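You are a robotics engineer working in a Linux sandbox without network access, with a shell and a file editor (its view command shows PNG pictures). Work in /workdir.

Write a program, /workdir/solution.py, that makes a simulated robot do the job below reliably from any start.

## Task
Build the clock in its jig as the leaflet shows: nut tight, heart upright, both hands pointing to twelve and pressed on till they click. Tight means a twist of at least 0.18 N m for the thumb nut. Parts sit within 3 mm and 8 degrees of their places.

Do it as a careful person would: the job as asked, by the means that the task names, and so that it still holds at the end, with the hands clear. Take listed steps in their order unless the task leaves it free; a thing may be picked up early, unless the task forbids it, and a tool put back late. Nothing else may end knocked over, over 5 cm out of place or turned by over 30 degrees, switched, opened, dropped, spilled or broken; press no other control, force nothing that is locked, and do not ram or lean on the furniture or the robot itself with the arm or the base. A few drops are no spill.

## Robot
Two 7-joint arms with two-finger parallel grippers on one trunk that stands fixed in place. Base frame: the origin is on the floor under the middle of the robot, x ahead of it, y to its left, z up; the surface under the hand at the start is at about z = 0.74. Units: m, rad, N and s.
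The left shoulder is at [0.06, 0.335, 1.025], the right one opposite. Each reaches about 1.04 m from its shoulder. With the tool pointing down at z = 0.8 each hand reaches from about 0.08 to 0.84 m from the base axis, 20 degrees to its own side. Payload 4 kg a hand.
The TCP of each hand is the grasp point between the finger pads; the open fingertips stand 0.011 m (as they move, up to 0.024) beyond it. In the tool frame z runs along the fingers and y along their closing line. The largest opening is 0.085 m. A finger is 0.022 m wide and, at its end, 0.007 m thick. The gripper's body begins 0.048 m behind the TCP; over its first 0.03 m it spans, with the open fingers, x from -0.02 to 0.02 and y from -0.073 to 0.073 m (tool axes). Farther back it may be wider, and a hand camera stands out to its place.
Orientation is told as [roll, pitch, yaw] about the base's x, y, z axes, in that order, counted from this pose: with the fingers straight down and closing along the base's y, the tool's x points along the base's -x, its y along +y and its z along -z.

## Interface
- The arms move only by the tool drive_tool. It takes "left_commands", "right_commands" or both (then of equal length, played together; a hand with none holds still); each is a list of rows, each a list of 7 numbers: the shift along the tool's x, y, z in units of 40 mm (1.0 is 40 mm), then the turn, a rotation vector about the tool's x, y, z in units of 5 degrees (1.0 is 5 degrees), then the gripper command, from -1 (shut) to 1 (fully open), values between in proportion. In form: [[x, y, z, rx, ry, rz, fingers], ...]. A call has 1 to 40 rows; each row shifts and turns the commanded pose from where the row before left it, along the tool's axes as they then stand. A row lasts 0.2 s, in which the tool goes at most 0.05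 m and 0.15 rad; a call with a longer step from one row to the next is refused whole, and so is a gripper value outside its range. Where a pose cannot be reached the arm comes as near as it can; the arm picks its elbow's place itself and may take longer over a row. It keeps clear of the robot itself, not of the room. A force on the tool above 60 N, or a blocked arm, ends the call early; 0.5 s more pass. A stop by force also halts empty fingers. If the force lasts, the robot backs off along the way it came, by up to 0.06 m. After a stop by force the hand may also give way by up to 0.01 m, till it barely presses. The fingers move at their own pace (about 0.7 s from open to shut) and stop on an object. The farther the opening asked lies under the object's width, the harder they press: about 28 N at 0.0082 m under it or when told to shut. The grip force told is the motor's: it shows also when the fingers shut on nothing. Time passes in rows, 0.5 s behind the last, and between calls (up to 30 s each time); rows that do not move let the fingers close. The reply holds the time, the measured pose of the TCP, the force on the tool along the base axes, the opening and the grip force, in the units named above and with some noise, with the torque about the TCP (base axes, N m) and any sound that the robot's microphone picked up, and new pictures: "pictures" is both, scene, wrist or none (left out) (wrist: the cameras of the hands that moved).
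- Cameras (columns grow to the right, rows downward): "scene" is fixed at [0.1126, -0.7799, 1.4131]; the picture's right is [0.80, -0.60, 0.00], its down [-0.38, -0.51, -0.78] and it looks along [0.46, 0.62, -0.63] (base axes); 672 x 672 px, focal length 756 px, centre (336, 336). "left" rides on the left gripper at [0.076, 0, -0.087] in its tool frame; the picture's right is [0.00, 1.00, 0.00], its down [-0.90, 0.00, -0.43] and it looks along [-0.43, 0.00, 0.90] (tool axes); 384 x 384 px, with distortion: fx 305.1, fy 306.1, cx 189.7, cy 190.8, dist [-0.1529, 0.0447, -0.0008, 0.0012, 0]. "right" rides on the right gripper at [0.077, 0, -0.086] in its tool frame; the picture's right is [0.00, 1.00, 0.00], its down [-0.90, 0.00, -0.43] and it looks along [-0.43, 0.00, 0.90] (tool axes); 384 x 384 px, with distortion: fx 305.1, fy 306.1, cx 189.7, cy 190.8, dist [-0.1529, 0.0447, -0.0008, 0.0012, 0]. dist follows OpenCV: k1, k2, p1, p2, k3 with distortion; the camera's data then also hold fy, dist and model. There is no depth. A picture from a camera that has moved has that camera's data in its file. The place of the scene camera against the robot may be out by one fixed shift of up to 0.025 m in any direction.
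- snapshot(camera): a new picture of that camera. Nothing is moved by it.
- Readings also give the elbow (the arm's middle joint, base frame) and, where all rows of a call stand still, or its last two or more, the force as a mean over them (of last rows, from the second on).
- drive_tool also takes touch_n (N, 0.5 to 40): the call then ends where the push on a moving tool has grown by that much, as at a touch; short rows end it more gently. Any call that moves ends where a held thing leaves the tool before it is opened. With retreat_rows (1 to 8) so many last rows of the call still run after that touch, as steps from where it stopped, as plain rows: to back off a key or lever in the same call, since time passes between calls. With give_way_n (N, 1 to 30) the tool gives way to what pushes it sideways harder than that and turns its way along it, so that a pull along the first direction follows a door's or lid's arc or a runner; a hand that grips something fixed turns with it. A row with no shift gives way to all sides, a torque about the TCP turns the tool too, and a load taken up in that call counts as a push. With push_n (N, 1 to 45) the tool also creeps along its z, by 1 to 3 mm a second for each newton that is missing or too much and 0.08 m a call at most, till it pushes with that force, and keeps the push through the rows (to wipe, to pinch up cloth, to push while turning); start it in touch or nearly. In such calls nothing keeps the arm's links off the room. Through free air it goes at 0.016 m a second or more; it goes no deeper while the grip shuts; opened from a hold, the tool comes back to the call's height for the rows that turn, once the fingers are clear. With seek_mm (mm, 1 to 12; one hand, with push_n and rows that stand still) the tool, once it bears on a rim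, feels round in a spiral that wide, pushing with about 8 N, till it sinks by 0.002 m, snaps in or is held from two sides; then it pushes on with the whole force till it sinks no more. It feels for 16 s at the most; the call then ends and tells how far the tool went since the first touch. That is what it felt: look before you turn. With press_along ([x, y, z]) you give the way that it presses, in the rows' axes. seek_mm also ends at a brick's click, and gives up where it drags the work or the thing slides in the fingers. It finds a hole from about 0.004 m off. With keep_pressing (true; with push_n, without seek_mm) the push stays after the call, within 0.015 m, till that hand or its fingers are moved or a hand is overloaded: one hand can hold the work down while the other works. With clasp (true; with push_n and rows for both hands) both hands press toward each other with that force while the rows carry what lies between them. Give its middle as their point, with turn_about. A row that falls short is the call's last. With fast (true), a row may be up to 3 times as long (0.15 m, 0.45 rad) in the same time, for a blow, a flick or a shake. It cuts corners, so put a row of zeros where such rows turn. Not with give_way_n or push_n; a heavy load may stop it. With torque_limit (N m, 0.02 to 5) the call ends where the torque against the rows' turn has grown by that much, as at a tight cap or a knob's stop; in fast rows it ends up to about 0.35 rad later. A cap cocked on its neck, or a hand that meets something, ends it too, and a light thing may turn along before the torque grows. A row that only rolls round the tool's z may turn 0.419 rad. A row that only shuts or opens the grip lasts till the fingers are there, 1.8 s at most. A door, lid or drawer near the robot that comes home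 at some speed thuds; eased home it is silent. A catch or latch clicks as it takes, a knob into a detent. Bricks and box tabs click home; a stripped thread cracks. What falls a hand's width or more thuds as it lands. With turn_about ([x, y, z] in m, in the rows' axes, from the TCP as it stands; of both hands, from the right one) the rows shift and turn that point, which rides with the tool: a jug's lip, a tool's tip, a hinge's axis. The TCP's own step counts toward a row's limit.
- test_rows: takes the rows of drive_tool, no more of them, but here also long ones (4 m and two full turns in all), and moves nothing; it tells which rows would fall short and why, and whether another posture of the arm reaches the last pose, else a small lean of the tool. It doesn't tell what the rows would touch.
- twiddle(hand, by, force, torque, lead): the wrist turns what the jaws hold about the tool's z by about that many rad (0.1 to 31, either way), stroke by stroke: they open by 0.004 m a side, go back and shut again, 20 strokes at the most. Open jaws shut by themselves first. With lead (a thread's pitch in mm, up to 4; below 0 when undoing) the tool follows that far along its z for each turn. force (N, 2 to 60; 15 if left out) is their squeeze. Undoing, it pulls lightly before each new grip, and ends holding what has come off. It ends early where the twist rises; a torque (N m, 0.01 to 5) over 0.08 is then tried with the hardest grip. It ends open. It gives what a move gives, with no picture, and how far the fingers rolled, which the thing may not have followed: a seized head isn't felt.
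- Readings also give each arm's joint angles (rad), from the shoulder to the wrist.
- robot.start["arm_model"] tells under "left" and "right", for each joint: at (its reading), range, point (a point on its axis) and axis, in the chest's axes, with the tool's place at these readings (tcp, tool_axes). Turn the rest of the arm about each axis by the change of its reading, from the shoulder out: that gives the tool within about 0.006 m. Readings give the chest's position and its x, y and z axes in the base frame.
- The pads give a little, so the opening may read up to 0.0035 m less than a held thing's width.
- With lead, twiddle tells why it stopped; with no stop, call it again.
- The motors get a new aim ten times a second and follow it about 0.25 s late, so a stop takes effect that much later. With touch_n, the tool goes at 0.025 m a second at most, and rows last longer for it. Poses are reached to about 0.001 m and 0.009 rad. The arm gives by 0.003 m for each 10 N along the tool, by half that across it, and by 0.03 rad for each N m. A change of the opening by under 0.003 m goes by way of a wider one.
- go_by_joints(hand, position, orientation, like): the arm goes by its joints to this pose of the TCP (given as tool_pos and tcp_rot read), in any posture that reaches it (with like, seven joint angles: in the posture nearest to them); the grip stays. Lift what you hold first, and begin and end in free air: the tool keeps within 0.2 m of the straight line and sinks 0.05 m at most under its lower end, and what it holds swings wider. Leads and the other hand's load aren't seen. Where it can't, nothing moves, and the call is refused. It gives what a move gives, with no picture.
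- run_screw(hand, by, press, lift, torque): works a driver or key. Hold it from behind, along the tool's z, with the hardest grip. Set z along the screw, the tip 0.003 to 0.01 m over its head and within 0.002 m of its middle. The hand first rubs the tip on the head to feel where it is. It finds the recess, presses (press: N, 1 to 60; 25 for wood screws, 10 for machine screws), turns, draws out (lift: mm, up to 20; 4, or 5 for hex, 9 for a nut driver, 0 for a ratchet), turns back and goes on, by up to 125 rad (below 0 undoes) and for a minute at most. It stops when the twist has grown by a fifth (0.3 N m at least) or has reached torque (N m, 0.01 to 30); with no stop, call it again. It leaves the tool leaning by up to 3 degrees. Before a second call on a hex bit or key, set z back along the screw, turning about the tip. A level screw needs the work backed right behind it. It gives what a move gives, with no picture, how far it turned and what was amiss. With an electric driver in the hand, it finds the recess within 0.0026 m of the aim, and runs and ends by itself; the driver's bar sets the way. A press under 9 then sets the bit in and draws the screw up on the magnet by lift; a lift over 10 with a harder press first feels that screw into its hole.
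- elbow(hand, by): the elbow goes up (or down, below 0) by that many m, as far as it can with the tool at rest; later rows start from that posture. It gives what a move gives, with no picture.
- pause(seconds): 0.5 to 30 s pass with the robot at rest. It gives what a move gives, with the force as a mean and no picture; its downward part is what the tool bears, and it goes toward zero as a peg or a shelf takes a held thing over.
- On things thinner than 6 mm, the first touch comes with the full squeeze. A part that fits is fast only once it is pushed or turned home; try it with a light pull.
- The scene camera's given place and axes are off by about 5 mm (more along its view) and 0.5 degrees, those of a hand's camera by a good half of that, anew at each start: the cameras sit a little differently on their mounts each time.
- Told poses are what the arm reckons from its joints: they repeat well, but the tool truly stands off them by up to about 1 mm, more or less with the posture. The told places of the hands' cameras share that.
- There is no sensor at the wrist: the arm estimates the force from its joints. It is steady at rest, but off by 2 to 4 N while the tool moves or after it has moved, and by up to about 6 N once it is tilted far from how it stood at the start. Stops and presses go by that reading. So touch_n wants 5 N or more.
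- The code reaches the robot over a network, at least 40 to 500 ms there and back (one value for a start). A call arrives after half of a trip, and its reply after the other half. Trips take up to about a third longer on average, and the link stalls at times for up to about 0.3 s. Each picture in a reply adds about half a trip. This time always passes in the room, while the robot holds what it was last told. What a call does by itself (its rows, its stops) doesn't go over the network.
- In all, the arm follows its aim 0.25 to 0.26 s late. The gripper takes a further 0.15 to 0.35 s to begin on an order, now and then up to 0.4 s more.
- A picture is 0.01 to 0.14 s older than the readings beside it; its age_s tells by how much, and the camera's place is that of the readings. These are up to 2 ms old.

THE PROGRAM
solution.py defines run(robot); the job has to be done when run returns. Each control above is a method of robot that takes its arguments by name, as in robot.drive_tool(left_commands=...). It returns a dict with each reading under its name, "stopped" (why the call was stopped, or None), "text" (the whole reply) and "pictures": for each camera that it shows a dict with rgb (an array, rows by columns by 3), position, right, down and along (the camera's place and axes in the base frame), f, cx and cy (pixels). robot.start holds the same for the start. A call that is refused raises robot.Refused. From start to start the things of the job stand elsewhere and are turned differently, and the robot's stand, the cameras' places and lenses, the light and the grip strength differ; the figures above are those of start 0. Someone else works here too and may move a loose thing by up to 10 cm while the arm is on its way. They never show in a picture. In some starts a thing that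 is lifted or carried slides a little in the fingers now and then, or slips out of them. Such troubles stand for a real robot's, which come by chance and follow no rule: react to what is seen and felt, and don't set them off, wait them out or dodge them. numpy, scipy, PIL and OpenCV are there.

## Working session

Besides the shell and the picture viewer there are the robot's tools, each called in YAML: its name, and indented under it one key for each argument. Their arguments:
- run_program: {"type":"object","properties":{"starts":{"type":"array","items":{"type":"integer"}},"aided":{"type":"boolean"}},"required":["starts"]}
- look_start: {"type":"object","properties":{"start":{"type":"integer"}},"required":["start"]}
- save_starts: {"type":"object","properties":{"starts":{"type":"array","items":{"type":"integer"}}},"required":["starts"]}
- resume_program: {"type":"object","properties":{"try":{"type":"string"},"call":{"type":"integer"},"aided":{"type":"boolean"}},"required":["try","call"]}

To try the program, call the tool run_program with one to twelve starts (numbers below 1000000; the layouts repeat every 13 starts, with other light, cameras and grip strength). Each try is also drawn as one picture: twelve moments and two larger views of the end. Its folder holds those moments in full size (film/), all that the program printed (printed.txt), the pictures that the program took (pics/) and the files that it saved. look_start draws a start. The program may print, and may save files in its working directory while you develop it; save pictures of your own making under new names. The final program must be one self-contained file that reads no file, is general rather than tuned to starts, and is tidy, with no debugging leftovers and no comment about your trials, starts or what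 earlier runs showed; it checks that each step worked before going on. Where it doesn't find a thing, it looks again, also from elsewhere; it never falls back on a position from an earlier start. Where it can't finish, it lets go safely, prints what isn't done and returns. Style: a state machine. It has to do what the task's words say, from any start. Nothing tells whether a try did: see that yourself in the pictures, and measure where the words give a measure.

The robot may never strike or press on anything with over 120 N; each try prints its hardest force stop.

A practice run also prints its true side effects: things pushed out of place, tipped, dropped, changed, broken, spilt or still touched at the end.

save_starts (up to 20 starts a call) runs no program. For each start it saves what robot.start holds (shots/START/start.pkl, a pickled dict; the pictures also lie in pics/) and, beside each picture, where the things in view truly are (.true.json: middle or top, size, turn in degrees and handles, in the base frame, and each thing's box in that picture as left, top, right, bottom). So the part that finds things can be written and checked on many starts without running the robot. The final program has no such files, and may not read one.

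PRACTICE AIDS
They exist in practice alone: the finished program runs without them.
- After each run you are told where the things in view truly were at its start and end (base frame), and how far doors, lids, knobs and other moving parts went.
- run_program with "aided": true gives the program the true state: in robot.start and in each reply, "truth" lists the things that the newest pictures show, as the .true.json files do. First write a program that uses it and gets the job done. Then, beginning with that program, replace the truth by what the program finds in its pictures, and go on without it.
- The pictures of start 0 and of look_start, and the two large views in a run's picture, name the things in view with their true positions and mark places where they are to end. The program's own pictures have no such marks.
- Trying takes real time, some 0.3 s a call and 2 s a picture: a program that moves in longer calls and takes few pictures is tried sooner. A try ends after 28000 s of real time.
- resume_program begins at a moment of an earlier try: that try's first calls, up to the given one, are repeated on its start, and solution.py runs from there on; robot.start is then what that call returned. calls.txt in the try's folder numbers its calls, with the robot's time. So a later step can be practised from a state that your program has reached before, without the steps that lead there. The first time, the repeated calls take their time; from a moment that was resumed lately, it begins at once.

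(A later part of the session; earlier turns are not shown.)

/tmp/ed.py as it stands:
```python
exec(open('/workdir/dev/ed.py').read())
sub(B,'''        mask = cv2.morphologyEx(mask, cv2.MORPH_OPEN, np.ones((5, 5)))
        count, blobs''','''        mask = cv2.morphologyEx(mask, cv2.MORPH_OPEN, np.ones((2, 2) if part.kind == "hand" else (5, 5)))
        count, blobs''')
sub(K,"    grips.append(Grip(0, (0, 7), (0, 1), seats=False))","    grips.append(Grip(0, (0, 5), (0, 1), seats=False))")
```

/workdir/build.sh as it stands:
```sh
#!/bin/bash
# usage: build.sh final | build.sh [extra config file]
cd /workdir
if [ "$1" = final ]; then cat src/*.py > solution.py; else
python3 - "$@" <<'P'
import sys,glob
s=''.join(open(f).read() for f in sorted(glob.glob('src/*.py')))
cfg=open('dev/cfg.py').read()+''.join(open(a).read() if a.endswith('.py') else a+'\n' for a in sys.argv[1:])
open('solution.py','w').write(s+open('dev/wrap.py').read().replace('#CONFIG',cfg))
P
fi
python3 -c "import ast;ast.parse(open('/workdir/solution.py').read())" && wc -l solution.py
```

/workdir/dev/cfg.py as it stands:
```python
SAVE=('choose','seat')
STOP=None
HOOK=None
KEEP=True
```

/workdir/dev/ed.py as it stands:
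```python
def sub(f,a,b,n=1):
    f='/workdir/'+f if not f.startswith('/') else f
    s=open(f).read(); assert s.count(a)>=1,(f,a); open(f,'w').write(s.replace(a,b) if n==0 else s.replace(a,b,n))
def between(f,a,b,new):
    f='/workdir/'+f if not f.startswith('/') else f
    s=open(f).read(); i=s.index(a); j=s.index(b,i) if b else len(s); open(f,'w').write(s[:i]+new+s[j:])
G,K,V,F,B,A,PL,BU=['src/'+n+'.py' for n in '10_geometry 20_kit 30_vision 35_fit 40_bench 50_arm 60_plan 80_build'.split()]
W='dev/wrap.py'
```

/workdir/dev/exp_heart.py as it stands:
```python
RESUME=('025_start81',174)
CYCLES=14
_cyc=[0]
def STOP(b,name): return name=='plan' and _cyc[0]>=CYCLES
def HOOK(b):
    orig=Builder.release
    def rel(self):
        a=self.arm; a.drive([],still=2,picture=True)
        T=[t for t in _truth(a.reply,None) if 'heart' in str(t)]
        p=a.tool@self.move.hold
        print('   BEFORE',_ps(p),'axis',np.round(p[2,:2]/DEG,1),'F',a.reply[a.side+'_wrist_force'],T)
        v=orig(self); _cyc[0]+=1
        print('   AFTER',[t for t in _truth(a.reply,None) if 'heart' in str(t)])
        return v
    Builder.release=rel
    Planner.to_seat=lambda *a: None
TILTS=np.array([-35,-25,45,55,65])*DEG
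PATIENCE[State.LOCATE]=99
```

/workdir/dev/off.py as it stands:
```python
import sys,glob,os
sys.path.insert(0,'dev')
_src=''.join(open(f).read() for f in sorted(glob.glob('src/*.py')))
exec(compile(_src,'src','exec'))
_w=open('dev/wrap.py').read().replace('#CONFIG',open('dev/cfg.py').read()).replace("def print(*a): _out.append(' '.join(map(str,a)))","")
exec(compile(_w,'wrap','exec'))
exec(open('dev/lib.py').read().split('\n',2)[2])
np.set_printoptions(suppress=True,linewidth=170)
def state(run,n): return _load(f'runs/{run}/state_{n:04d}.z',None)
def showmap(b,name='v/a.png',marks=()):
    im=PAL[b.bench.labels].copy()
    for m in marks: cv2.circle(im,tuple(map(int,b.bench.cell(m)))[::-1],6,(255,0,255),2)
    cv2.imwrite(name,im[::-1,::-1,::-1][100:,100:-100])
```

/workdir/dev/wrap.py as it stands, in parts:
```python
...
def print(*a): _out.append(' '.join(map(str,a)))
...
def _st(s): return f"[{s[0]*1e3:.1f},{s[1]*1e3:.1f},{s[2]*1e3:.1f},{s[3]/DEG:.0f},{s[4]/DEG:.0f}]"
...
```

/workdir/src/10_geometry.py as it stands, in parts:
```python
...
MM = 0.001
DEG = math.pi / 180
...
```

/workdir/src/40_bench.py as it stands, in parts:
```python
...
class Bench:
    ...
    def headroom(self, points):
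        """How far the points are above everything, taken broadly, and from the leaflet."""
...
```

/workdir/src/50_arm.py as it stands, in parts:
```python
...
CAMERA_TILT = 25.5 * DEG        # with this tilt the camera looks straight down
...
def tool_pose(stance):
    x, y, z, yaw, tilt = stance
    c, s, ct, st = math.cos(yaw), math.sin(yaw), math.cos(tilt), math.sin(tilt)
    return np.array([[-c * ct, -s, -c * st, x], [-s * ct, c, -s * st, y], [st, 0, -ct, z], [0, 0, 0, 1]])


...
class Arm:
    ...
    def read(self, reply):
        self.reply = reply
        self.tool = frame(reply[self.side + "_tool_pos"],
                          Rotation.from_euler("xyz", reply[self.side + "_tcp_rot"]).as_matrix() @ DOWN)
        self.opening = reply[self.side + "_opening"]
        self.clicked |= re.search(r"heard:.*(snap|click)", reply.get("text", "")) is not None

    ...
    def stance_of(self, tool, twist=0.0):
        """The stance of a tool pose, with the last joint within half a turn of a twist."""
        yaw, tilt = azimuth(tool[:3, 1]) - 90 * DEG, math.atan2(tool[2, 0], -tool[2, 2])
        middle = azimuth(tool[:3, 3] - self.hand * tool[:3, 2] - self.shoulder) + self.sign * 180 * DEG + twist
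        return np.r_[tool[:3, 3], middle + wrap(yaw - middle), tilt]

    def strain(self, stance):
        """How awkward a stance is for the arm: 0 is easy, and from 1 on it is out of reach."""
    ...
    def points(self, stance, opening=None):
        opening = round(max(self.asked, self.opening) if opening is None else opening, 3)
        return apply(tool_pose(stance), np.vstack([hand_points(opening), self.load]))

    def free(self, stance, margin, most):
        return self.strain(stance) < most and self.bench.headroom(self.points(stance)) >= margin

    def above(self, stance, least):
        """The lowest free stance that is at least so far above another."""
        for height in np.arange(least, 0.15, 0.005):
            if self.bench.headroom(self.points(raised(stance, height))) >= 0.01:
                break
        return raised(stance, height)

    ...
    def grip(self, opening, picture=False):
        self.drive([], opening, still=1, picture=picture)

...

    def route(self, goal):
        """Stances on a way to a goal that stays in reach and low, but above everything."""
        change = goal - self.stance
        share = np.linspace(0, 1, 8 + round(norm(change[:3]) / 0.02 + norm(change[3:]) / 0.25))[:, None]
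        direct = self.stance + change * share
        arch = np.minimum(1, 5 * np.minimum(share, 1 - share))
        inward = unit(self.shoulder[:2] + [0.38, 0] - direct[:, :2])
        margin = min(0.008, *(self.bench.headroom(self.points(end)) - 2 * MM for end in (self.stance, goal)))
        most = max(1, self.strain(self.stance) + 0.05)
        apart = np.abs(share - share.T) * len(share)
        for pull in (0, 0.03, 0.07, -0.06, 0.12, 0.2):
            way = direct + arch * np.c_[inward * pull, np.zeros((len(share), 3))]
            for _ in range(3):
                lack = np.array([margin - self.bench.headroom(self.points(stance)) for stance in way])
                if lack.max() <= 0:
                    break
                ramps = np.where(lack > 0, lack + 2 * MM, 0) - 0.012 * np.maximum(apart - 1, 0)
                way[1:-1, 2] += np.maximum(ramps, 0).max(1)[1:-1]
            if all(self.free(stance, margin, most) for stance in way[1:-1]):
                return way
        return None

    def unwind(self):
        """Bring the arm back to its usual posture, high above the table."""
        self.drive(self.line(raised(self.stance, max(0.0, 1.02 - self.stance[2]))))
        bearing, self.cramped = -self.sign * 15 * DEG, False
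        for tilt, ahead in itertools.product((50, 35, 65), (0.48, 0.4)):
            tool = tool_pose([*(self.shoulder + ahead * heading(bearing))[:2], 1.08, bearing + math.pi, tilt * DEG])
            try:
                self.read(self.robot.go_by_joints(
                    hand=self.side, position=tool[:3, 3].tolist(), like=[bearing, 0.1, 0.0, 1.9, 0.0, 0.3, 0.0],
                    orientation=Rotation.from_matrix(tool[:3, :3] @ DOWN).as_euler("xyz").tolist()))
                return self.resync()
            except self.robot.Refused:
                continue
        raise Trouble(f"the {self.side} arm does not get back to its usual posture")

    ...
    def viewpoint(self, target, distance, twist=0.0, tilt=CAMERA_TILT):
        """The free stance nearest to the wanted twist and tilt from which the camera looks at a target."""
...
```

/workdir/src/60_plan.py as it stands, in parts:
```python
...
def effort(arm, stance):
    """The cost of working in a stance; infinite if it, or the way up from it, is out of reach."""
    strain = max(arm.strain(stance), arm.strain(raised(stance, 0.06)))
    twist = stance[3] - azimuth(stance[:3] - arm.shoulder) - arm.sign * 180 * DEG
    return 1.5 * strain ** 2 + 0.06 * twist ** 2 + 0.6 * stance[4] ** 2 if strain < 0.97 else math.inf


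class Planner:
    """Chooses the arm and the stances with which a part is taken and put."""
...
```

```bash
cd /workdir && cat >> dev/exp_heart.py <<'E'
_gr=Planner.grasps
Planner.grasps=lambda s,part,pose,final:(m for m in _gr(s,part,pose,final) if m.put_tilt>40*DEG and m.grip.angle==90)
CYCLES=10
E
./build.sh dev/exp_heart.py; cat > /tmp/t.py <<'E'
exec(open('dev/off.py').read())
b=state('025_start81',174); a=b.right
def S(*v): return np.array([v[0]*MM,v[1]*MM,v[2]*MM,v[3]*DEG,v[4]*DEG])
def diag(a,goal):
    print('from',_st(a.stance),round(a.strain(a.stance),2),round(a.bench.headroom(a.points(a.stance))*1e3),'to',_st(goal),round(a.strain(goal),2),round(a.bench.headroom(a.points(goal))*1e3),'route',a.route(goal) is not None)
    sh=np.linspace(0,1,12)[:,None]; d=a.stance+(goal-a.stance)*sh
    print('   strain',np.round([a.strain(s) for s in d],2),'head',np.round([a.bench.headroom(a.points(s))*1e3 for s in d]))
a.asked=a.opening=0.031
a.stance=S(522.8,-577.1,807,-150,65)
g,_=a.viewpoint(np.array([0.54,-0.567,0.75]),0.19,0,CAMERA_TILT-16*DEG)
diag(a,g)
hub=np.r_[a.shoulder[:2] + [0.42, -a.sign * 0.1], 0.96, (a.stance[3] + g[3]) / 2, 0]; diag(a,hub)
a.stance=S(594.3,-613.3,800,-267,-25); g=S(573.2,-607.0,807,-150,65); diag(a,g)
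hub=np.r_[a.shoulder[:2] + [0.42, -a.sign * 0.1], 0.96, (a.stance[3] + g[3]) / 2, 0]; diag(a,hub); a.stance=hub; diag(a,g)
E
python3 /tmp/t.py; awk '/locate heart peg at 12/{f=1} f' runs/025_start76/debug.txt | grep -v "ag 0.[0-4]. d" | cut -c1-230 | sed -n 1,48p
```

```text
2110 solution.py
from [522.8,-577.1,807.0,-150,65] 0.69 16 to [523.4,-559.0,837.2,-206,10] 0.0 47 route False
   strain [0.69 0.94 1.28 1.54 1.65 1.59 1.34 0.92 0.4  0.   0.   0.  ] head [16. 23. 25. 27. 28. 31. 33. 35. 38. 41. 44. 47.]
from [522.8,-577.1,807.0,-150,65] 0.69 16 to [477.6,-235.0,960.0,-178,0] 0.0 161 route True
   strain [0.69 0.91 1.21 1.39 1.35 1.04 0.49 0.02 0.   0.   0.   0.  ] head [ 16.  34.  47.  60.  73.  86.  99. 100. 111. 125. 138. 161.]
from [594.3,-613.3,800.0,-267,-25] 0.0 9 to [573.2,-607.0,807.0,-150,65] 0.62 16 route False
   strain [0.   0.   0.   0.   0.   0.   0.13 1.07 1.65 1.67 1.21 0.62] head [ 9. 10. 11. 13. 13. 12. 13. 14. 15. 17. 19. 16.]
from [594.3,-613.3,800.0,-267,-25] 0.0 9 to [477.6,-235.0,960.0,-208,0] 0.0 161 route True
   strain [0. 0. 0. 0. 0. 0. 0. 0. 0. 0. 0. 0.] head [  9.  23.  38.  53.  67.  82.  81.  92. 106. 120. 135. 161.]
from [477.6,-235.0,960.0,-208,0] 0.0 161 to [573.2,-607.0,807.0,-150,65] 0.62 16 route False
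   strain [0.   0.   0.   0.   0.   0.67 1.4  1.81 1.82 1.52 1.04 0.62] head [161. 137. 122. 107.  93.  90.  86.  73.  60.  47.  34.  16.]
#125 t574.8 locate heart peg at 12 (1725)
   #127 search heart peg at 12 (867.7,58.1,740.0 yaw12.4 lean0.0) iou 0.96 ag 0.85 paint True 2.4s
#127 t580.9 plan heart peg at 12 (1741)
   cost 1.32 left grasp[861.8,64.7,775.9,147,38] put[690.5,-273.1,803.5,135,38] w20.0 op29.0 final True 0.1s
#127 t580.9 grasp heart peg at 12 (1741)
   #129 fit HEART (866.1,59.3,740.0 yaw11.7 lean0.0) ag 1.00 d[-1.6  1.2 -0. ] w[-0.   0.  -0.7]
   #131 fit HEART (866.8,59.1,740.2 yaw8.9 lean0.3) ag 0.95 d[-0.3 -0.1  0. ] w[ 0.   0.  -2.6]
   opening 20.4 tool-put 
#132 t599.7 align heart peg at 12 (1781)
   #133 hold d[-3.7 -0.5  1.5] w[2.2 3.8 2.3] lean 5 ag 0.99 1.2s 
   #133 fit DIAL (613.8,-277.6,765.5 yaw-0.7 lean0.0) ag 0.96 d[-1.1  2.6 -0.5] w[ 0.   0.  -0.2]
#134 t607.1 seat heart peg at 12 (1806)
   #135 t615.5 drive_tool {'touch_n': 6} [ 690.6 -272.6  811.1] F [1.6, 1.5, 2.7] op 0.0204 stopped in row 37 (left): TOUCH
   #136 t617.6 drive_tool {'touch_n': 6} [ 690.7 -272.9  810.9] F [3.6, -0.5, 3.7] op 0.0204 stopped in row 8 (left): TOUCH
   #137 t619.0 drive_tool {'push_n': 8} [ 691.4 -273.1  810.5] F [0.3, 2.8, 6.8] op 0.0204 
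   #138 t636.5 drive_tool {'push_n': 10, 'seek_mm': 4} [ 693.3 -273.3  802.6] F [-13.2, 6.3, 14.5] op 0.0204 the left tool went since the first touch: [0.0013, 0.0, -0.0007]
   #139 t637.9 drive_tool {'push_n': 8} [ 693.4 -273.7  802.7] F [-12.0, 3.4, 9.2] op 0.0204 
   opening 20.4 tool-put [ 2.9  0.2 -4.4]
#139 t637.9 check heart peg at 12 (1930)
   #141 fit DIAL (614.0,-277.6,764.8 yaw-0.2 lean0.0) ag 0.83 d[ 0.2 -0.  -0.7] w[0.  0.  0.5]
   #141 fit HEART (696.8,-276.3,766.2 yaw0.1 lean0.0) ag 0.96 d[ 2.8  1.5 -0.1] w[0.  0.  0.3]
the heart peg at 12 is not seen to be in its place
#141 t642.6 locate heart peg at 12 (1946)
LOCATE heart peg at 12: the left arm stopped on its way: None
#142 t647.9 recover heart peg at 12 (1956)
   #146 t655.7 go_by_joints {'hand': 'left', 'position': [0.5242102766187527, 0.21099121835079004, 1.08], 'like': [-0.2617993877991494, 0.1, 0.0, 1.9, 0.0, 0.3, 0.0], 'orientation': [0.0, 0.8726646259971647, 2.8797932657906435]} [
RECOVER heart peg at 12: the left arm finds no way
#147 t658.6 recover heart peg at 12 (1979)
#150 t662.8 locate heart peg at 12 (1989)
#153 t673.3 survey heart peg at 12 (2010)
#163 t705.1 locate heart peg at 12 (2070)
   #165 search heart peg at 12 (696.2,-279.8,769.7 yaw-0.1 lean9.2) iou 0.93 ag 0.97 paint True 1.2s
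#165 t710.7 plan heart peg at 12 (2081)
   cost 0.13 right grasp[699.7,-276.6,804.2,-225,0] put[697.0,-274.2,800.8,-225,1] w21.9 op30.9 final True 0.1s
#165 t710.7 grasp heart peg at 12 (2081)
   #166 fit HEART (695.9,-279.8,769.7 yaw-0.0 lean9.2) ag 0.85 d[-0.2 -0.  -0. ] w[-0. -0.  0.]
   #168 fit HEART (696.4,-281.3,770.3 yaw0.1 lean9.2) ag 0.93 d[ 0.8 -0.5  0. ] w[-0.   0.  -0.2]
   opening 20.7 tool-put 
#169 t721.9 align heart peg at 12 (2099)
   #170 hold d[ 0.   0.5 -0.1] w[ 0.1  0.1 -2. ] lean 9 ag 0.81 1.4s 
   #170 fit DIAL (614.7,-279.9,765.5 yaw-0.0 lean0.0) ag 0.93 d[ 0.7 -2.3  0.7] w[0.  0.  0.2]
#171 t726.0 seat heart peg at 12 (2108)
   #172 t733.9 drive_tool {'touch_n': 6} [ 698.7 -276.1  811.9] F [0.1, -2.6, 2.0] op 0.0207 stopped in row 35 (right): TOUCH
   #173 t736.0 drive_tool {'touch_n': 6} [ 698.8 -276.2  811.8] F [0.4, -2.3, 2.2] op 0.0207 stopped in row 7 (right): TOUCH
   #174 t737.3 drive_tool {'push_n': 8} [ 699.1 -276.1  811.5] F [-1.6, -2.0, 8.2] op 0.0207 
   #175 t744.9 drive_tool {'push_n': 10, 'seek_mm': 4} [ 697.1 -280.8  803.9] F [1.0, -1.0, 0.9] op 0.0204 the right tool went since the first touch: [-0.002, -0.0047, -0.0078] | stopped in row 4 (right): it sank and bears again, 
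   #176 t746.3 drive_tool {'push_n': 8} [ 697.3 -280.9  803.7] F [-2.0, -2.1, 8.1] op 0.0204 
   opening 20.4 tool-put [-0.4 -5.   2. ]
```

resume_program:
  try: "025_start81"
  call: 174
  aided: true

```text
start 81: the program ran to its end; ended at 1133 s after 128 calls; force stops 0; side effects: none; picture: runs/029_start81/film.png
truly, at the start (base frame, m): clock movement middle [0.409, -0.159, 0.771], turned 119.0 degrees; clock dial middle [0.477, -0.54, 0.749], turned -154.0 degrees; round peg middle [0.43, 0.113, 0.752], turned 22.0 degrees; heart peg middle [0.732, 0.193, 0.751], turned -48.0 degrees; round peg middle [0.487, -0.377, 0.752], turned -180.0 degrees; round peg middle [0.577, -0.101, 0.752], turned 61.0 degrees; square peg middle [0.502, -0.248, 0.751], turned 135.0 degrees; round peg middle [0.687, -0.12, 0.752], turned -159.0 degrees; round peg middle [0.735, 0.121, 0.752], turned 13.0 degrees; square peg middle [0.643, -0.103, 0.751], turned 39.0 degrees; round peg middle [0.777, -0.044, 0.752], turned 36.0 degrees; square peg middle [0.788, 0.12, 0.751], turned 37.0 degrees; round peg middle [0.62, 0.24, 0.752], turned 127.0 degrees; round peg middle [0.75, -0.203, 0.752], turned -18.0 degrees; thumb nut middle [0.524, -0.131, 0.744], turned -84.0 degrees; hour hand middle [0.753, -0.32, 0.745], turned 133.0 degrees
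truly, at the end (base frame, m): clock movement middle [0.622, -0.28, 0.781], turned -91.0 degrees; clock dial middle [0.614, -0.28, 0.775], turned -91.0 degrees; heart peg middle [0.608, -0.629, 0.751], turned -59.0 degrees; round peg middle [0.487, -0.377, 0.752], turned -180.0 degrees; round peg middle [0.577, -0.101, 0.752], turned 61.0 degrees; square peg middle [0.615, -0.2, 0.778], turned 179.0 degrees; round peg middle [0.687, -0.12, 0.752], turned -159.0 degrees; square peg middle [0.613, -0.36, 0.778], turned 1.0 degrees; round peg middle [0.777, -0.044, 0.752], turned 36.0 degrees; square peg middle [0.534, -0.279, 0.778], turned -2.0 degrees; round peg middle [0.62, 0.24, 0.752], turned 127.0 degrees; round peg middle [0.75, -0.203, 0.752], turned -18.0 degrees; thumb nut middle [0.614, -0.28, 0.789], turned -140.0 degrees; hour hand middle [0.753, -0.32, 0.745], turned 133.0 degrees; minute hand middle [0.698, -0.489, 0.746], turned -108.0 degrees; leaflet middle [0.908, -0.28, 0.873], turned -90.0 degrees
the heart peg at 12 is no longer where it was
calls 302 cpu 43 built 6
```

```bash
cd /workdir && grep "AFTER\|cost\|^[A-Z]" $(ls -d runs/*_start81 | tail -1)/debug.txt | sed "s/'name': 'heart peg', //; s/'size': [^]]*], //; s/'centre': [^]]*], //" | cut -c1-120
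```

```text
   cost 1.50 right grasp[566.4,-547.8,767.7,-145,-35] put[603.1,-616.9,764.4,-150,55] w23.3 op32.3 final False 0.1s
   cost 2.21 right grasp[642.8,-562.5,768.1,-145,-25] put[613.8,-556.5,767.2,-270,65] w23.3 op32.3 final False 0.1s
   AFTER [{'yaw': -180.0, 'tilt': 0, 'foot_top_z': [0.74, 0.762]}]
   cost 1.71 right grasp[613.2,-564.4,774.9,-270,45] put[599.5,-593.3,774.9,-150,45] w23.3 op32.3 final False 0.1s
   AFTER [{'yaw': -60.0, 'tilt': 0, 'foot_top_z': [0.74, 0.762]}]
   cost 1.62 right grasp[600.3,-594.0,774.9,-150,45] put[599.5,-603.3,774.9,-150,45] w23.3 op32.3 final False 0.2s
   AFTER [{'yaw': -60.0, 'tilt': 0, 'foot_top_z': [0.74, 0.762]}]
   cost 1.62 right grasp[599.1,-602.8,774.9,-150,45] put[599.5,-613.3,774.9,-150,45] w23.3 op32.3 final False 0.1s
   AFTER [{'yaw': -60.0, 'tilt': 0, 'foot_top_z': [0.74, 0.762]}]
   cost 1.62 right grasp[598.3,-614.6,774.9,-149,45] put[599.5,-623.3,774.9,-150,45] w23.3 op32.3 final False 0.1s
   AFTER [{'yaw': -61.0, 'tilt': 0, 'foot_top_z': [0.74, 0.762]}]
   cost 1.61 right grasp[599.3,-622.0,774.9,-150,45] put[599.5,-633.3,774.9,-150,45] w23.3 op32.3 final False 0.1s
   AFTER [{'yaw': -60.0, 'tilt': 0, 'foot_top_z': [0.74, 0.762]}]
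   cost 1.62 right grasp[598.8,-633.7,774.9,-149,45] put[599.5,-633.3,774.9,-150,45] w23.3 op32.3 final False 0.1s
   AFTER [{'yaw': -60.0, 'tilt': 0, 'foot_top_z': [0.74, 0.762]}]
   cost 1.62 right grasp[598.2,-634.7,774.9,-149,45] put[599.5,-633.3,774.9,-150,45] w23.3 op32.3 final False 0.1s
   AFTER [{'yaw': -61.0, 'tilt': 0, 'foot_top_z': [0.74, 0.762]}]
   cost 1.61 right grasp[598.4,-633.0,774.9,-150,45] put[599.5,-633.3,774.9,-150,45] w23.3 op32.3 final False 0.1s
   AFTER [{'yaw': -60.0, 'tilt': 0, 'foot_top_z': [0.74, 0.762]}]
   cost 1.62 right grasp[598.4,-634.0,774.9,-149,45] put[599.5,-633.3,774.9,-150,45] w23.3 op32.3 final False 0.1s
   AFTER [{'yaw': -59.0, 'tilt': 0, 'foot_top_z': [0.74, 0.762]}]
```

```bash
cd /workdir && python3 - <<'E'
exec(open('/workdir/dev/ed.py').read())
sub(A,'''        for pull in (0, 0.03, 0.07, -0.06, 0.12, 0.2):
            way = direct + arch * np.c_[inward * pull, np.zeros((len(share), 3))]
''','''        for tip, pull in itertools.product((0, -25, -50), (0, 0.03, 0.07, -0.06, 0.12, 0.2)):
            way = direct + arch * np.c_[inward * pull, np.tile([0, 0, tip * DEG], (len(share), 1))]
''')
E
cat > /tmp/t.py <<'E'
exec(open('dev/off.py').read())
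import textwrap,inspect,time
b=state('025_start81',174)
def S(*v): return np.array([v[0]*MM,v[1]*MM,v[2]*MM,v[3]*DEG,v[4]*DEG])
src=open('src/50_arm.py').read(); old=open('bak/src025/50_arm.py').read()
def getroute(s):
    t=textwrap.dedent(s[s.index('    def route('):s.index('    def unwind(')]); d={}; exec(t,globals(),d); return d['route']
R={'old':getroute(old),'tip':getroute(src)}
lag=old.replace('''        for pull in (0, 0.03, 0.07, -0.06, 0.12, 0.2):
            way = direct + arch * np.c_[inward * pull, np.zeros((len(share), 3))]
''','''        for tilting, pull in itertools.product((share, share ** 4, 1 - (1 - share) ** 4), (0, 0.03, 0.07, -0.06, 0.12, 0.2)):
            way = direct + np.c_[arch * inward * pull, np.zeros((len(share), 2)), (tilting - share) * change[4]]
''')
R['lag']=getroute(lag)
def trav(a,r,goal):
    s0=a.stance
    if r(a,goal) is not None: return 1
    hub=np.r_[a.shoulder[:2] + [0.42, -a.sign * 0.1], 0.96, (a.stance[3] + goal[3]) / 2, 0]
    if r(a,hub) is None: return 0
    a.stance=hub; ok=r(a,goal) is not None; a.stance=s0
    return 2*ok
a=b.right; a.asked=a.opening=0.031
for s,g in ((S(522.8,-577.1,807,-150,65),S(523.4,-559.0,837.2,-206,10)),(S(594.3,-613.3,800,-267,-25),S(573.2,-607.0,807,-150,65))):
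    a.stance=s; print({k:trav(a,r,g) for k,r in R.items()})
rng=np.random.default_rng(1); from collections import Counter; C={k:Counter() for k in R}
def rs(a):
    while 1:
        s=np.array([rng.uniform(.35,.9),rng.uniform(-.62,.45),0.775,rng.uniform(-7,7),rng.choice(TILTS)])
        s=a.stance_of(tool_pose(s))
        if effort(a,s)<9:
            u=a.above(s,0.03)
            if u[2]-s[2]<0.1 and a.free(u,0.008,1): return u
t=time.time()
for i in range(300):
    a=b.arms[i%2]; a.asked=a.opening=0.031; a.stance=rs(a); g=rs(a)
    for k,r in R.items(): C[k][trav(a,r,g)]+=1
print(C,time.time()-t)
E
python3 /tmp/t.py
```

```text
{'old': 2, 'tip': 1, 'lag': 1}
{'old': 0, 'tip': 1, 'lag': 1}
{'old': Counter({1: 282, 2: 16, 0: 2}), 'tip': Counter({1: 299, 2: 1}), 'lag': Counter({1: 290, 2: 10})} 25.342517375946045
```

```bash
cd /workdir && echo == 81; awk '/ locate minute hand/{n++} n>=1' runs/025_start81/debug.txt | awk '/align minute hand/{f=1} f' | grep -v "ag 0.[0-4]. d" | cut -c1-200 | sed -n 1,46p; echo == 70; grep -n -B12 -A22 "GRASP dial: it slipped" runs/025_start70/debug.txt | cut -c1-200; echo == 78;  grep -B12 -A12 "pink peg at 10 is not seen" runs/025_start78/debug.txt | cut -c1-200
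```

```text
== 81
#400 t1483.2 align minute hand (3090)
   #401 hold d[ 0.7 -0.7  0.1] w[-0.   0.6  0.1] lean 1 ag 0.98 0.8s 
   #401 fit DIAL (614.5,-278.9,765.9 yaw0.3 lean0.0) ag 0.96 d[0.3 0.2 0. ] w[ 0.  0. -0.]
#402 t1489.0 point minute hand (3101)
   lower short [613.9,-280.1,834.3,-180,-1] [ 614.7 -280.2  836.5] [-2.5, -3.3, 6.0] [0.075, 0.787, -0.023, 1.379, 0.017, 0.979, -0.096]
   lower short [614.8,-280.0,834.3,-180,-1] [ 615.3 -279.9  836.6] [-2.3, -1.9, 6.2] [0.073, 0.789, -0.023, 1.375, 0.017, 0.981, -0.094]
   lower short [615.8,-280.1,834.3,-180,-1] [ 616.1 -279.8  836.6] [-3.1, -2.6, 5.5] [0.073, 0.791, -0.023, 1.372, 0.017, 0.984, -0.094]
   #410 hold d[-0.2  0.4 -0.2] w[0.  0.2 0.1] lean 1 ag 0.92 0.8s 
#410 t1511.5 seat minute hand (3171)
   #412 t1516.6 drive_tool {'push_n': 8} [ 620.7 -280.   832.8] F [-1.9, -2.4, 7.5] op 0.0156 
   #413 fit MINUTE_HAND (618.6,-279.1,806.7 yaw1.0 lean0.0) ag 0.67 d[ 4.1 -0.1  0.8] w[0.  0.  0.6]
   opening 15.6 tool-put [ 0.4  0.  15.8]
#414 t1519.2 align minute hand (3196)
   #415 hold d[-2.   0.4  0.4] w[-0.  -1.8 -0.5] lean 2 ag 0.83 0.9s 
   #415 fit DIAL (613.3,-278.8,765.9 yaw0.3 lean0.0) ag 0.94 d[-1.1  0.1 -0. ] w[ 0.  0. -0.]
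#416 t1523.1 point minute hand (3204)
   #418 hold d[-0.4  0.2  0.2] w[-0.  -1.5  0. ] lean 1 ag 0.88 0.9s 
#418 t1527.5 seat minute hand (3213)
   #420 t1532.5 drive_tool {'push_n': 8} [ 614.1 -279.4  829.5] F [-4.5, -2.5, 7.5] op 0.0156 
   #421 fit MINUTE_HAND (614.0,-278.5,805.1 yaw0.1 lean0.0) ag 0.79 d[ 0.7  0.3 -0.8] w[ 0.   0.  -0.3]
   #422 t1535.1 drive_tool {'push_n': 20} [ 614.4 -279.7  827.8] F [-8.3, -3.4, 19.5] op 0.0156 
   #423 t1536.6 drive_tool {'push_n': 8} [ 614.6 -279.7  827.8] F [-4.2, -3.0, 7.9] op 0.0156 
   opening 15.6 tool-put [ 0.5 -0.1 -3.4]
#423 t1536.6 check minute hand (3244)
   #425 fit DIAL (614.4,-279.0,765.5 yaw0.4 lean0.0) ag 0.91 d[ 1.  -0.1 -0.3] w[0.  0.  0.1]
   #425 fit MINUTE_HAND (614.1,-278.8,804.9 yaw0.0 lean0.0) ag 0.85 d[-0.3  0.2 -0.7] w[ 0.   0.  -0.4]
the minute hand is not seen to be in its place
#425 t1540.5 locate minute hand (3252)
   #427 fit DIAL (614.0,-279.1,765.8 yaw0.5 lean0.0) ag 0.95 d[-0.4 -0.1  0.3] w[0.  0.  0.1]
   #427 fit MINUTE_HAND (614.4,-278.8,805.7 yaw0.5 lean0.0) ag 0.81 d[ 0.4  0.2 -0.2] w[0. 0. 0.]
#427 t1545.2 plan minute hand (3259)
   cost 0.04 right grasp[614.4,-278.8,831.5,-179,0] put[614.0,-279.1,831.6,-179,0] w15.9 op24.9 final True 0.1s
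#427 t1545.2 grasp minute hand (3259)
   #428 fit MINUTE_HAND (614.2,-278.7,805.7 yaw0.2 lean0.0) ag 0.84 d[-0.2  0.1 -0. ] w[ 0.   0.  -0.4]
   #430 fit MINUTE_HAND (613.9,-278.5,805.9 yaw0.5 lean0.3) ag 0.98 d[-0.4  0.7  0. ] w[-0.  -0.   0.3]
   opening 15.6 tool-put 
#430 t1553.3 point minute hand (3271)
   #431 hold d[0. 0. 0.] w[ 0.  -0.7 -0. ] lean 1 ag 0.98 1.0s 
#431 t1554.6 seat minute hand (3277)
   #433 t1559.3 drive_tool {'push_n': 8} [ 614.9 -279.3  831. ] F [-4.8, -2.4, 9.2] op 0.0156 heard: snap
   opening 15.6 tool-put [ 0.9 -0.2 -0.6]
#433 t1559.3 check minute hand (3294)
   #435 fit DIAL (614.4,-279.0,765.7 yaw0.5 lean0.0) ag 0.92 d[ 0.4  0.1 -0.2] w[0. 0. 0.]
   #435 fit MINUTE_HAND (614.1,-278.8,805.9 yaw0.6 lean0.0) ag 0.90 d[-0.3  0.2  0.2] w[0. 0. 0.]
#435 t1563.2 inspect  (3303)
   #438 fit DIAL (614.3,-278.9,765.9 yaw0.4 lean0.0) ag 0.88 d[-0.1  0.1  0.2] w[ 0.   0.  -0.1]
== 70
48-   #55 fit MOVEMENT (614.2,-130.2,751.0 yaw-0.4 lean0.0) ag 0.75 d[0.2 0.2 0.2] w[ 0.   0.  -0.1]
49-#55 t182.4 locate teal peg at 5 (507)
50-   #57 search teal peg at 5 (580.7,-84.4,749.9 yaw-160.9 lean90.0) iou 0.48 ag 0.33 paint False 0.9s
51-#57 t188.3 locate thumb nut (523)
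52-#58 t192.5 locate dial (532)
53-   #60 search dial (594.5,-462.8,740.5 yaw170.8 lean0.0) ag 0.97 0.2s
54-#60 t198.6 plan dial (547)
55-   cost 0.30 right grasp[594.5,-462.8,774.7,-240,0] put[614.2,-130.2,801.3,-51,0] w41.8 op50.8 final True 0.2s
56-#60 t198.6 grasp dial (547)
57-   #61 fit DIAL (594.5,-463.0,740.5 yaw170.8 lean0.0) ag 0.99 d[ 0.  -0.2 -0. ] w[0. 0. 0.]
58-   #63 fit DIAL (594.3,-463.4,740.9 yaw170.9 lean0.2) ag 0.97 d[-0.4 -0.5  0. ] w[ 0.  -0.  -0.2]
59-   #64 t210.1 drive_tool {} [ 594.8 -462.1  809.3] F [0.0, 0.0, 1.4] op 0.0 stopped in row 5 (right): the held thing left the tool
60:GRASP dial: it slipped out of the fingers
61-#64 t210.1 recover dial (576)
62-#67 t215.8 locate minute hand (595)
63-   #69 search minute hand (486.1,-172.3,740.0 yaw108.1 lean0.0) iou 0.93 ag 0.93 paint True 1.2s
64-#69 t221.5 plan minute hand (613)
65-#69 t221.5 locate dial (614)
66-   #71 search dial (595.6,-461.9,740.6 yaw172.1 lean0.0) ag 0.98 0.2s
67-#71 t228.7 plan dial (629)
68-   cost 0.29 right grasp[595.6,-461.9,774.8,-240,0] put[614.2,-130.2,801.3,-52,0] w41.9 op50.9 final True 0.2s
69-#71 t228.7 grasp dial (629)
70-   #72 fit DIAL (595.6,-462.1,740.6 yaw172.1 lean0.0) ag 0.99 d[ 0.  -0.2 -0.1] w[0. 0. 0.]
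71-   #74 fit DIAL (596.1,-462.2,740.7 yaw172.2 lean0.1) ag 0.97 d[-0.3 -0.4  0. ] w[ 0.  -0.  -0.1]
72-   opening 40.3 tool-put 
73-#75 t240.4 align dial (664)
74-   #76 hold d[ 1.  -0.3  0.3] w[-0.2 -0.2 -0. ] lean 0 ag 0.99 0.1s 
75-#77 t249.2 seat dial (696)
76-   #79 t260.9 drive_tool {'touch_n': 6} [ 615.  -131.2  801.3] F [0.3, -1.4, 2.5] op 0.0403 stopped in row 10 (right): TOUCH
77-   #80 t262.4 drive_tool {'push_n': 8} [ 615.2 -131.1  801.1] F [-1.9, -1.6, 6.4] op 0.0403 
78-   opening 40.3 tool-put [ 0.1  0.6 -1. ]
79-#80 t262.4 check dial (741)
80-   #84 fit DIAL (614.0,-129.8,766.5 yaw-0.0 lean0.0) ag 0.98 d[-0.2  0.4 -0.6] w[0.  0.  0.1]
81-#84 t274.1 locate thumb nut (769)
82-   #86 search thumb nut (744.0,-31.9,740.0 yaw-6.1 lean0.0) iou 0.82 ag 0.96 paint True 0.4s
== 78
   #223 fit pink (764.7,-163.8,740.1 yaw71.1 lean0.0) ag 0.84 d[-0.1 -0.   0.1] w[0. 0. 0.]
   #225 fit pink (764.6,-163.2,740.1 yaw71.0 lean0.2) ag 0.86 d[-0.1  0.4  0. ] w[0. 0. 0.]
   opening 19.5 tool-put 
#226 t857.2 align pink peg at 10 (2148)
   #227 hold d[0.2 0.2 0.1] w[-0.   0.5  0. ] lean 0 ag 0.85 0.4s 
   #227 fit DIAL (615.0,-179.8,764.8 yaw0.7 lean0.0) ag 0.84 d[ 1.9 -1.9  0.4] w[0.  0.  0.7]
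#228 t861.4 seat pink peg at 10 (2156)
   #231 t872.9 drive_tool {'push_n': 8} [ 649.1 -111.6  803.2] F [0.6, -0.6, 7.5] op 0.0195 
   opening 19.5 tool-put [-1.   0.1  0.4]
#231 t872.9 check pink peg at 10 (2176)
   #233 fit DIAL (614.9,-179.9,764.9 yaw0.6 lean0.0) ag 0.76 d[-0.1 -0.1  0.1] w[ 0.   0.  -0.1]
   #233 fit pink (654.1,-109.8,769.3 yaw0.6 lean0.0) ag 0.84 d[-0.1  0.4  2.9] w[0. 0. 0.]
the pink peg at 10 is not seen to be in its place
#233 t876.5 locate pink peg at 10 (2182)
   #235 fit DIAL (614.9,-179.7,765.6 yaw0.9 lean0.0) ag 0.90 d[-0.   0.2  0.7] w[0.  0.  0.4]
   #235 fit pink (653.5,-109.9,766.7 yaw0.9 lean0.0) ag 0.62 d[-0.3 -0.1 -0.4] w[0. 0. 0.]
#235 t880.7 plan pink peg at 10 (2188)
#235 t880.7 locate purple peg at 8 (2189)
   #237 search purple peg at 8 (471.7,217.2,740.0 yaw-0.0 lean0.0) iou 0.98 ag 0.91 paint True 0.3s
#237 t886.5 plan purple peg at 8 (2197)
   cost 0.03 right grasp[471.7,217.2,774.3,-120,0] put[573.8,-111.0,801.3,-149,0] w19.8 op28.8 final True 0.3s
#237 t886.5 grasp purple peg at 8 (2197)
   #238 fit purple (471.8,217.3,740.0 yaw-0.0 lean0.0) ag 0.95 d[0.1 0.  0. ] w[0. 0. 0.]
   #240 fit purple (472.0,217.2,740.1 yaw-0.1 lean0.1) ag 0.89 d[ 0.4 -0.3  0. ] w[0. 0. 0.]
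   opening 19.5 tool-put 
```

```bash
cd /workdir && diff -r bak/src025 src; ./build.sh
```

```text
diff -r bak/src025/50_arm.py src/50_arm.py
205,206c205,206
<         for pull in (0, 0.03, 0.07, -0.06, 0.12, 0.2):
<             way = direct + arch * np.c_[inward * pull, np.zeros((len(share), 3))]
---
>         for tip, pull in itertools.product((0, -25, -50), (0, 0.03, 0.07, -0.06, 0.12, 0.2)):
>             way = direct + arch * np.c_[inward * pull, np.tile([0, 0, tip * DEG], (len(share), 1))]
diff -r bak/src025/80_build.py src/80_build.py
342a343,344
>         if part.kind == "peg":      # the least drop would topple it
>             arm.press(5)
2089 solution.py
```

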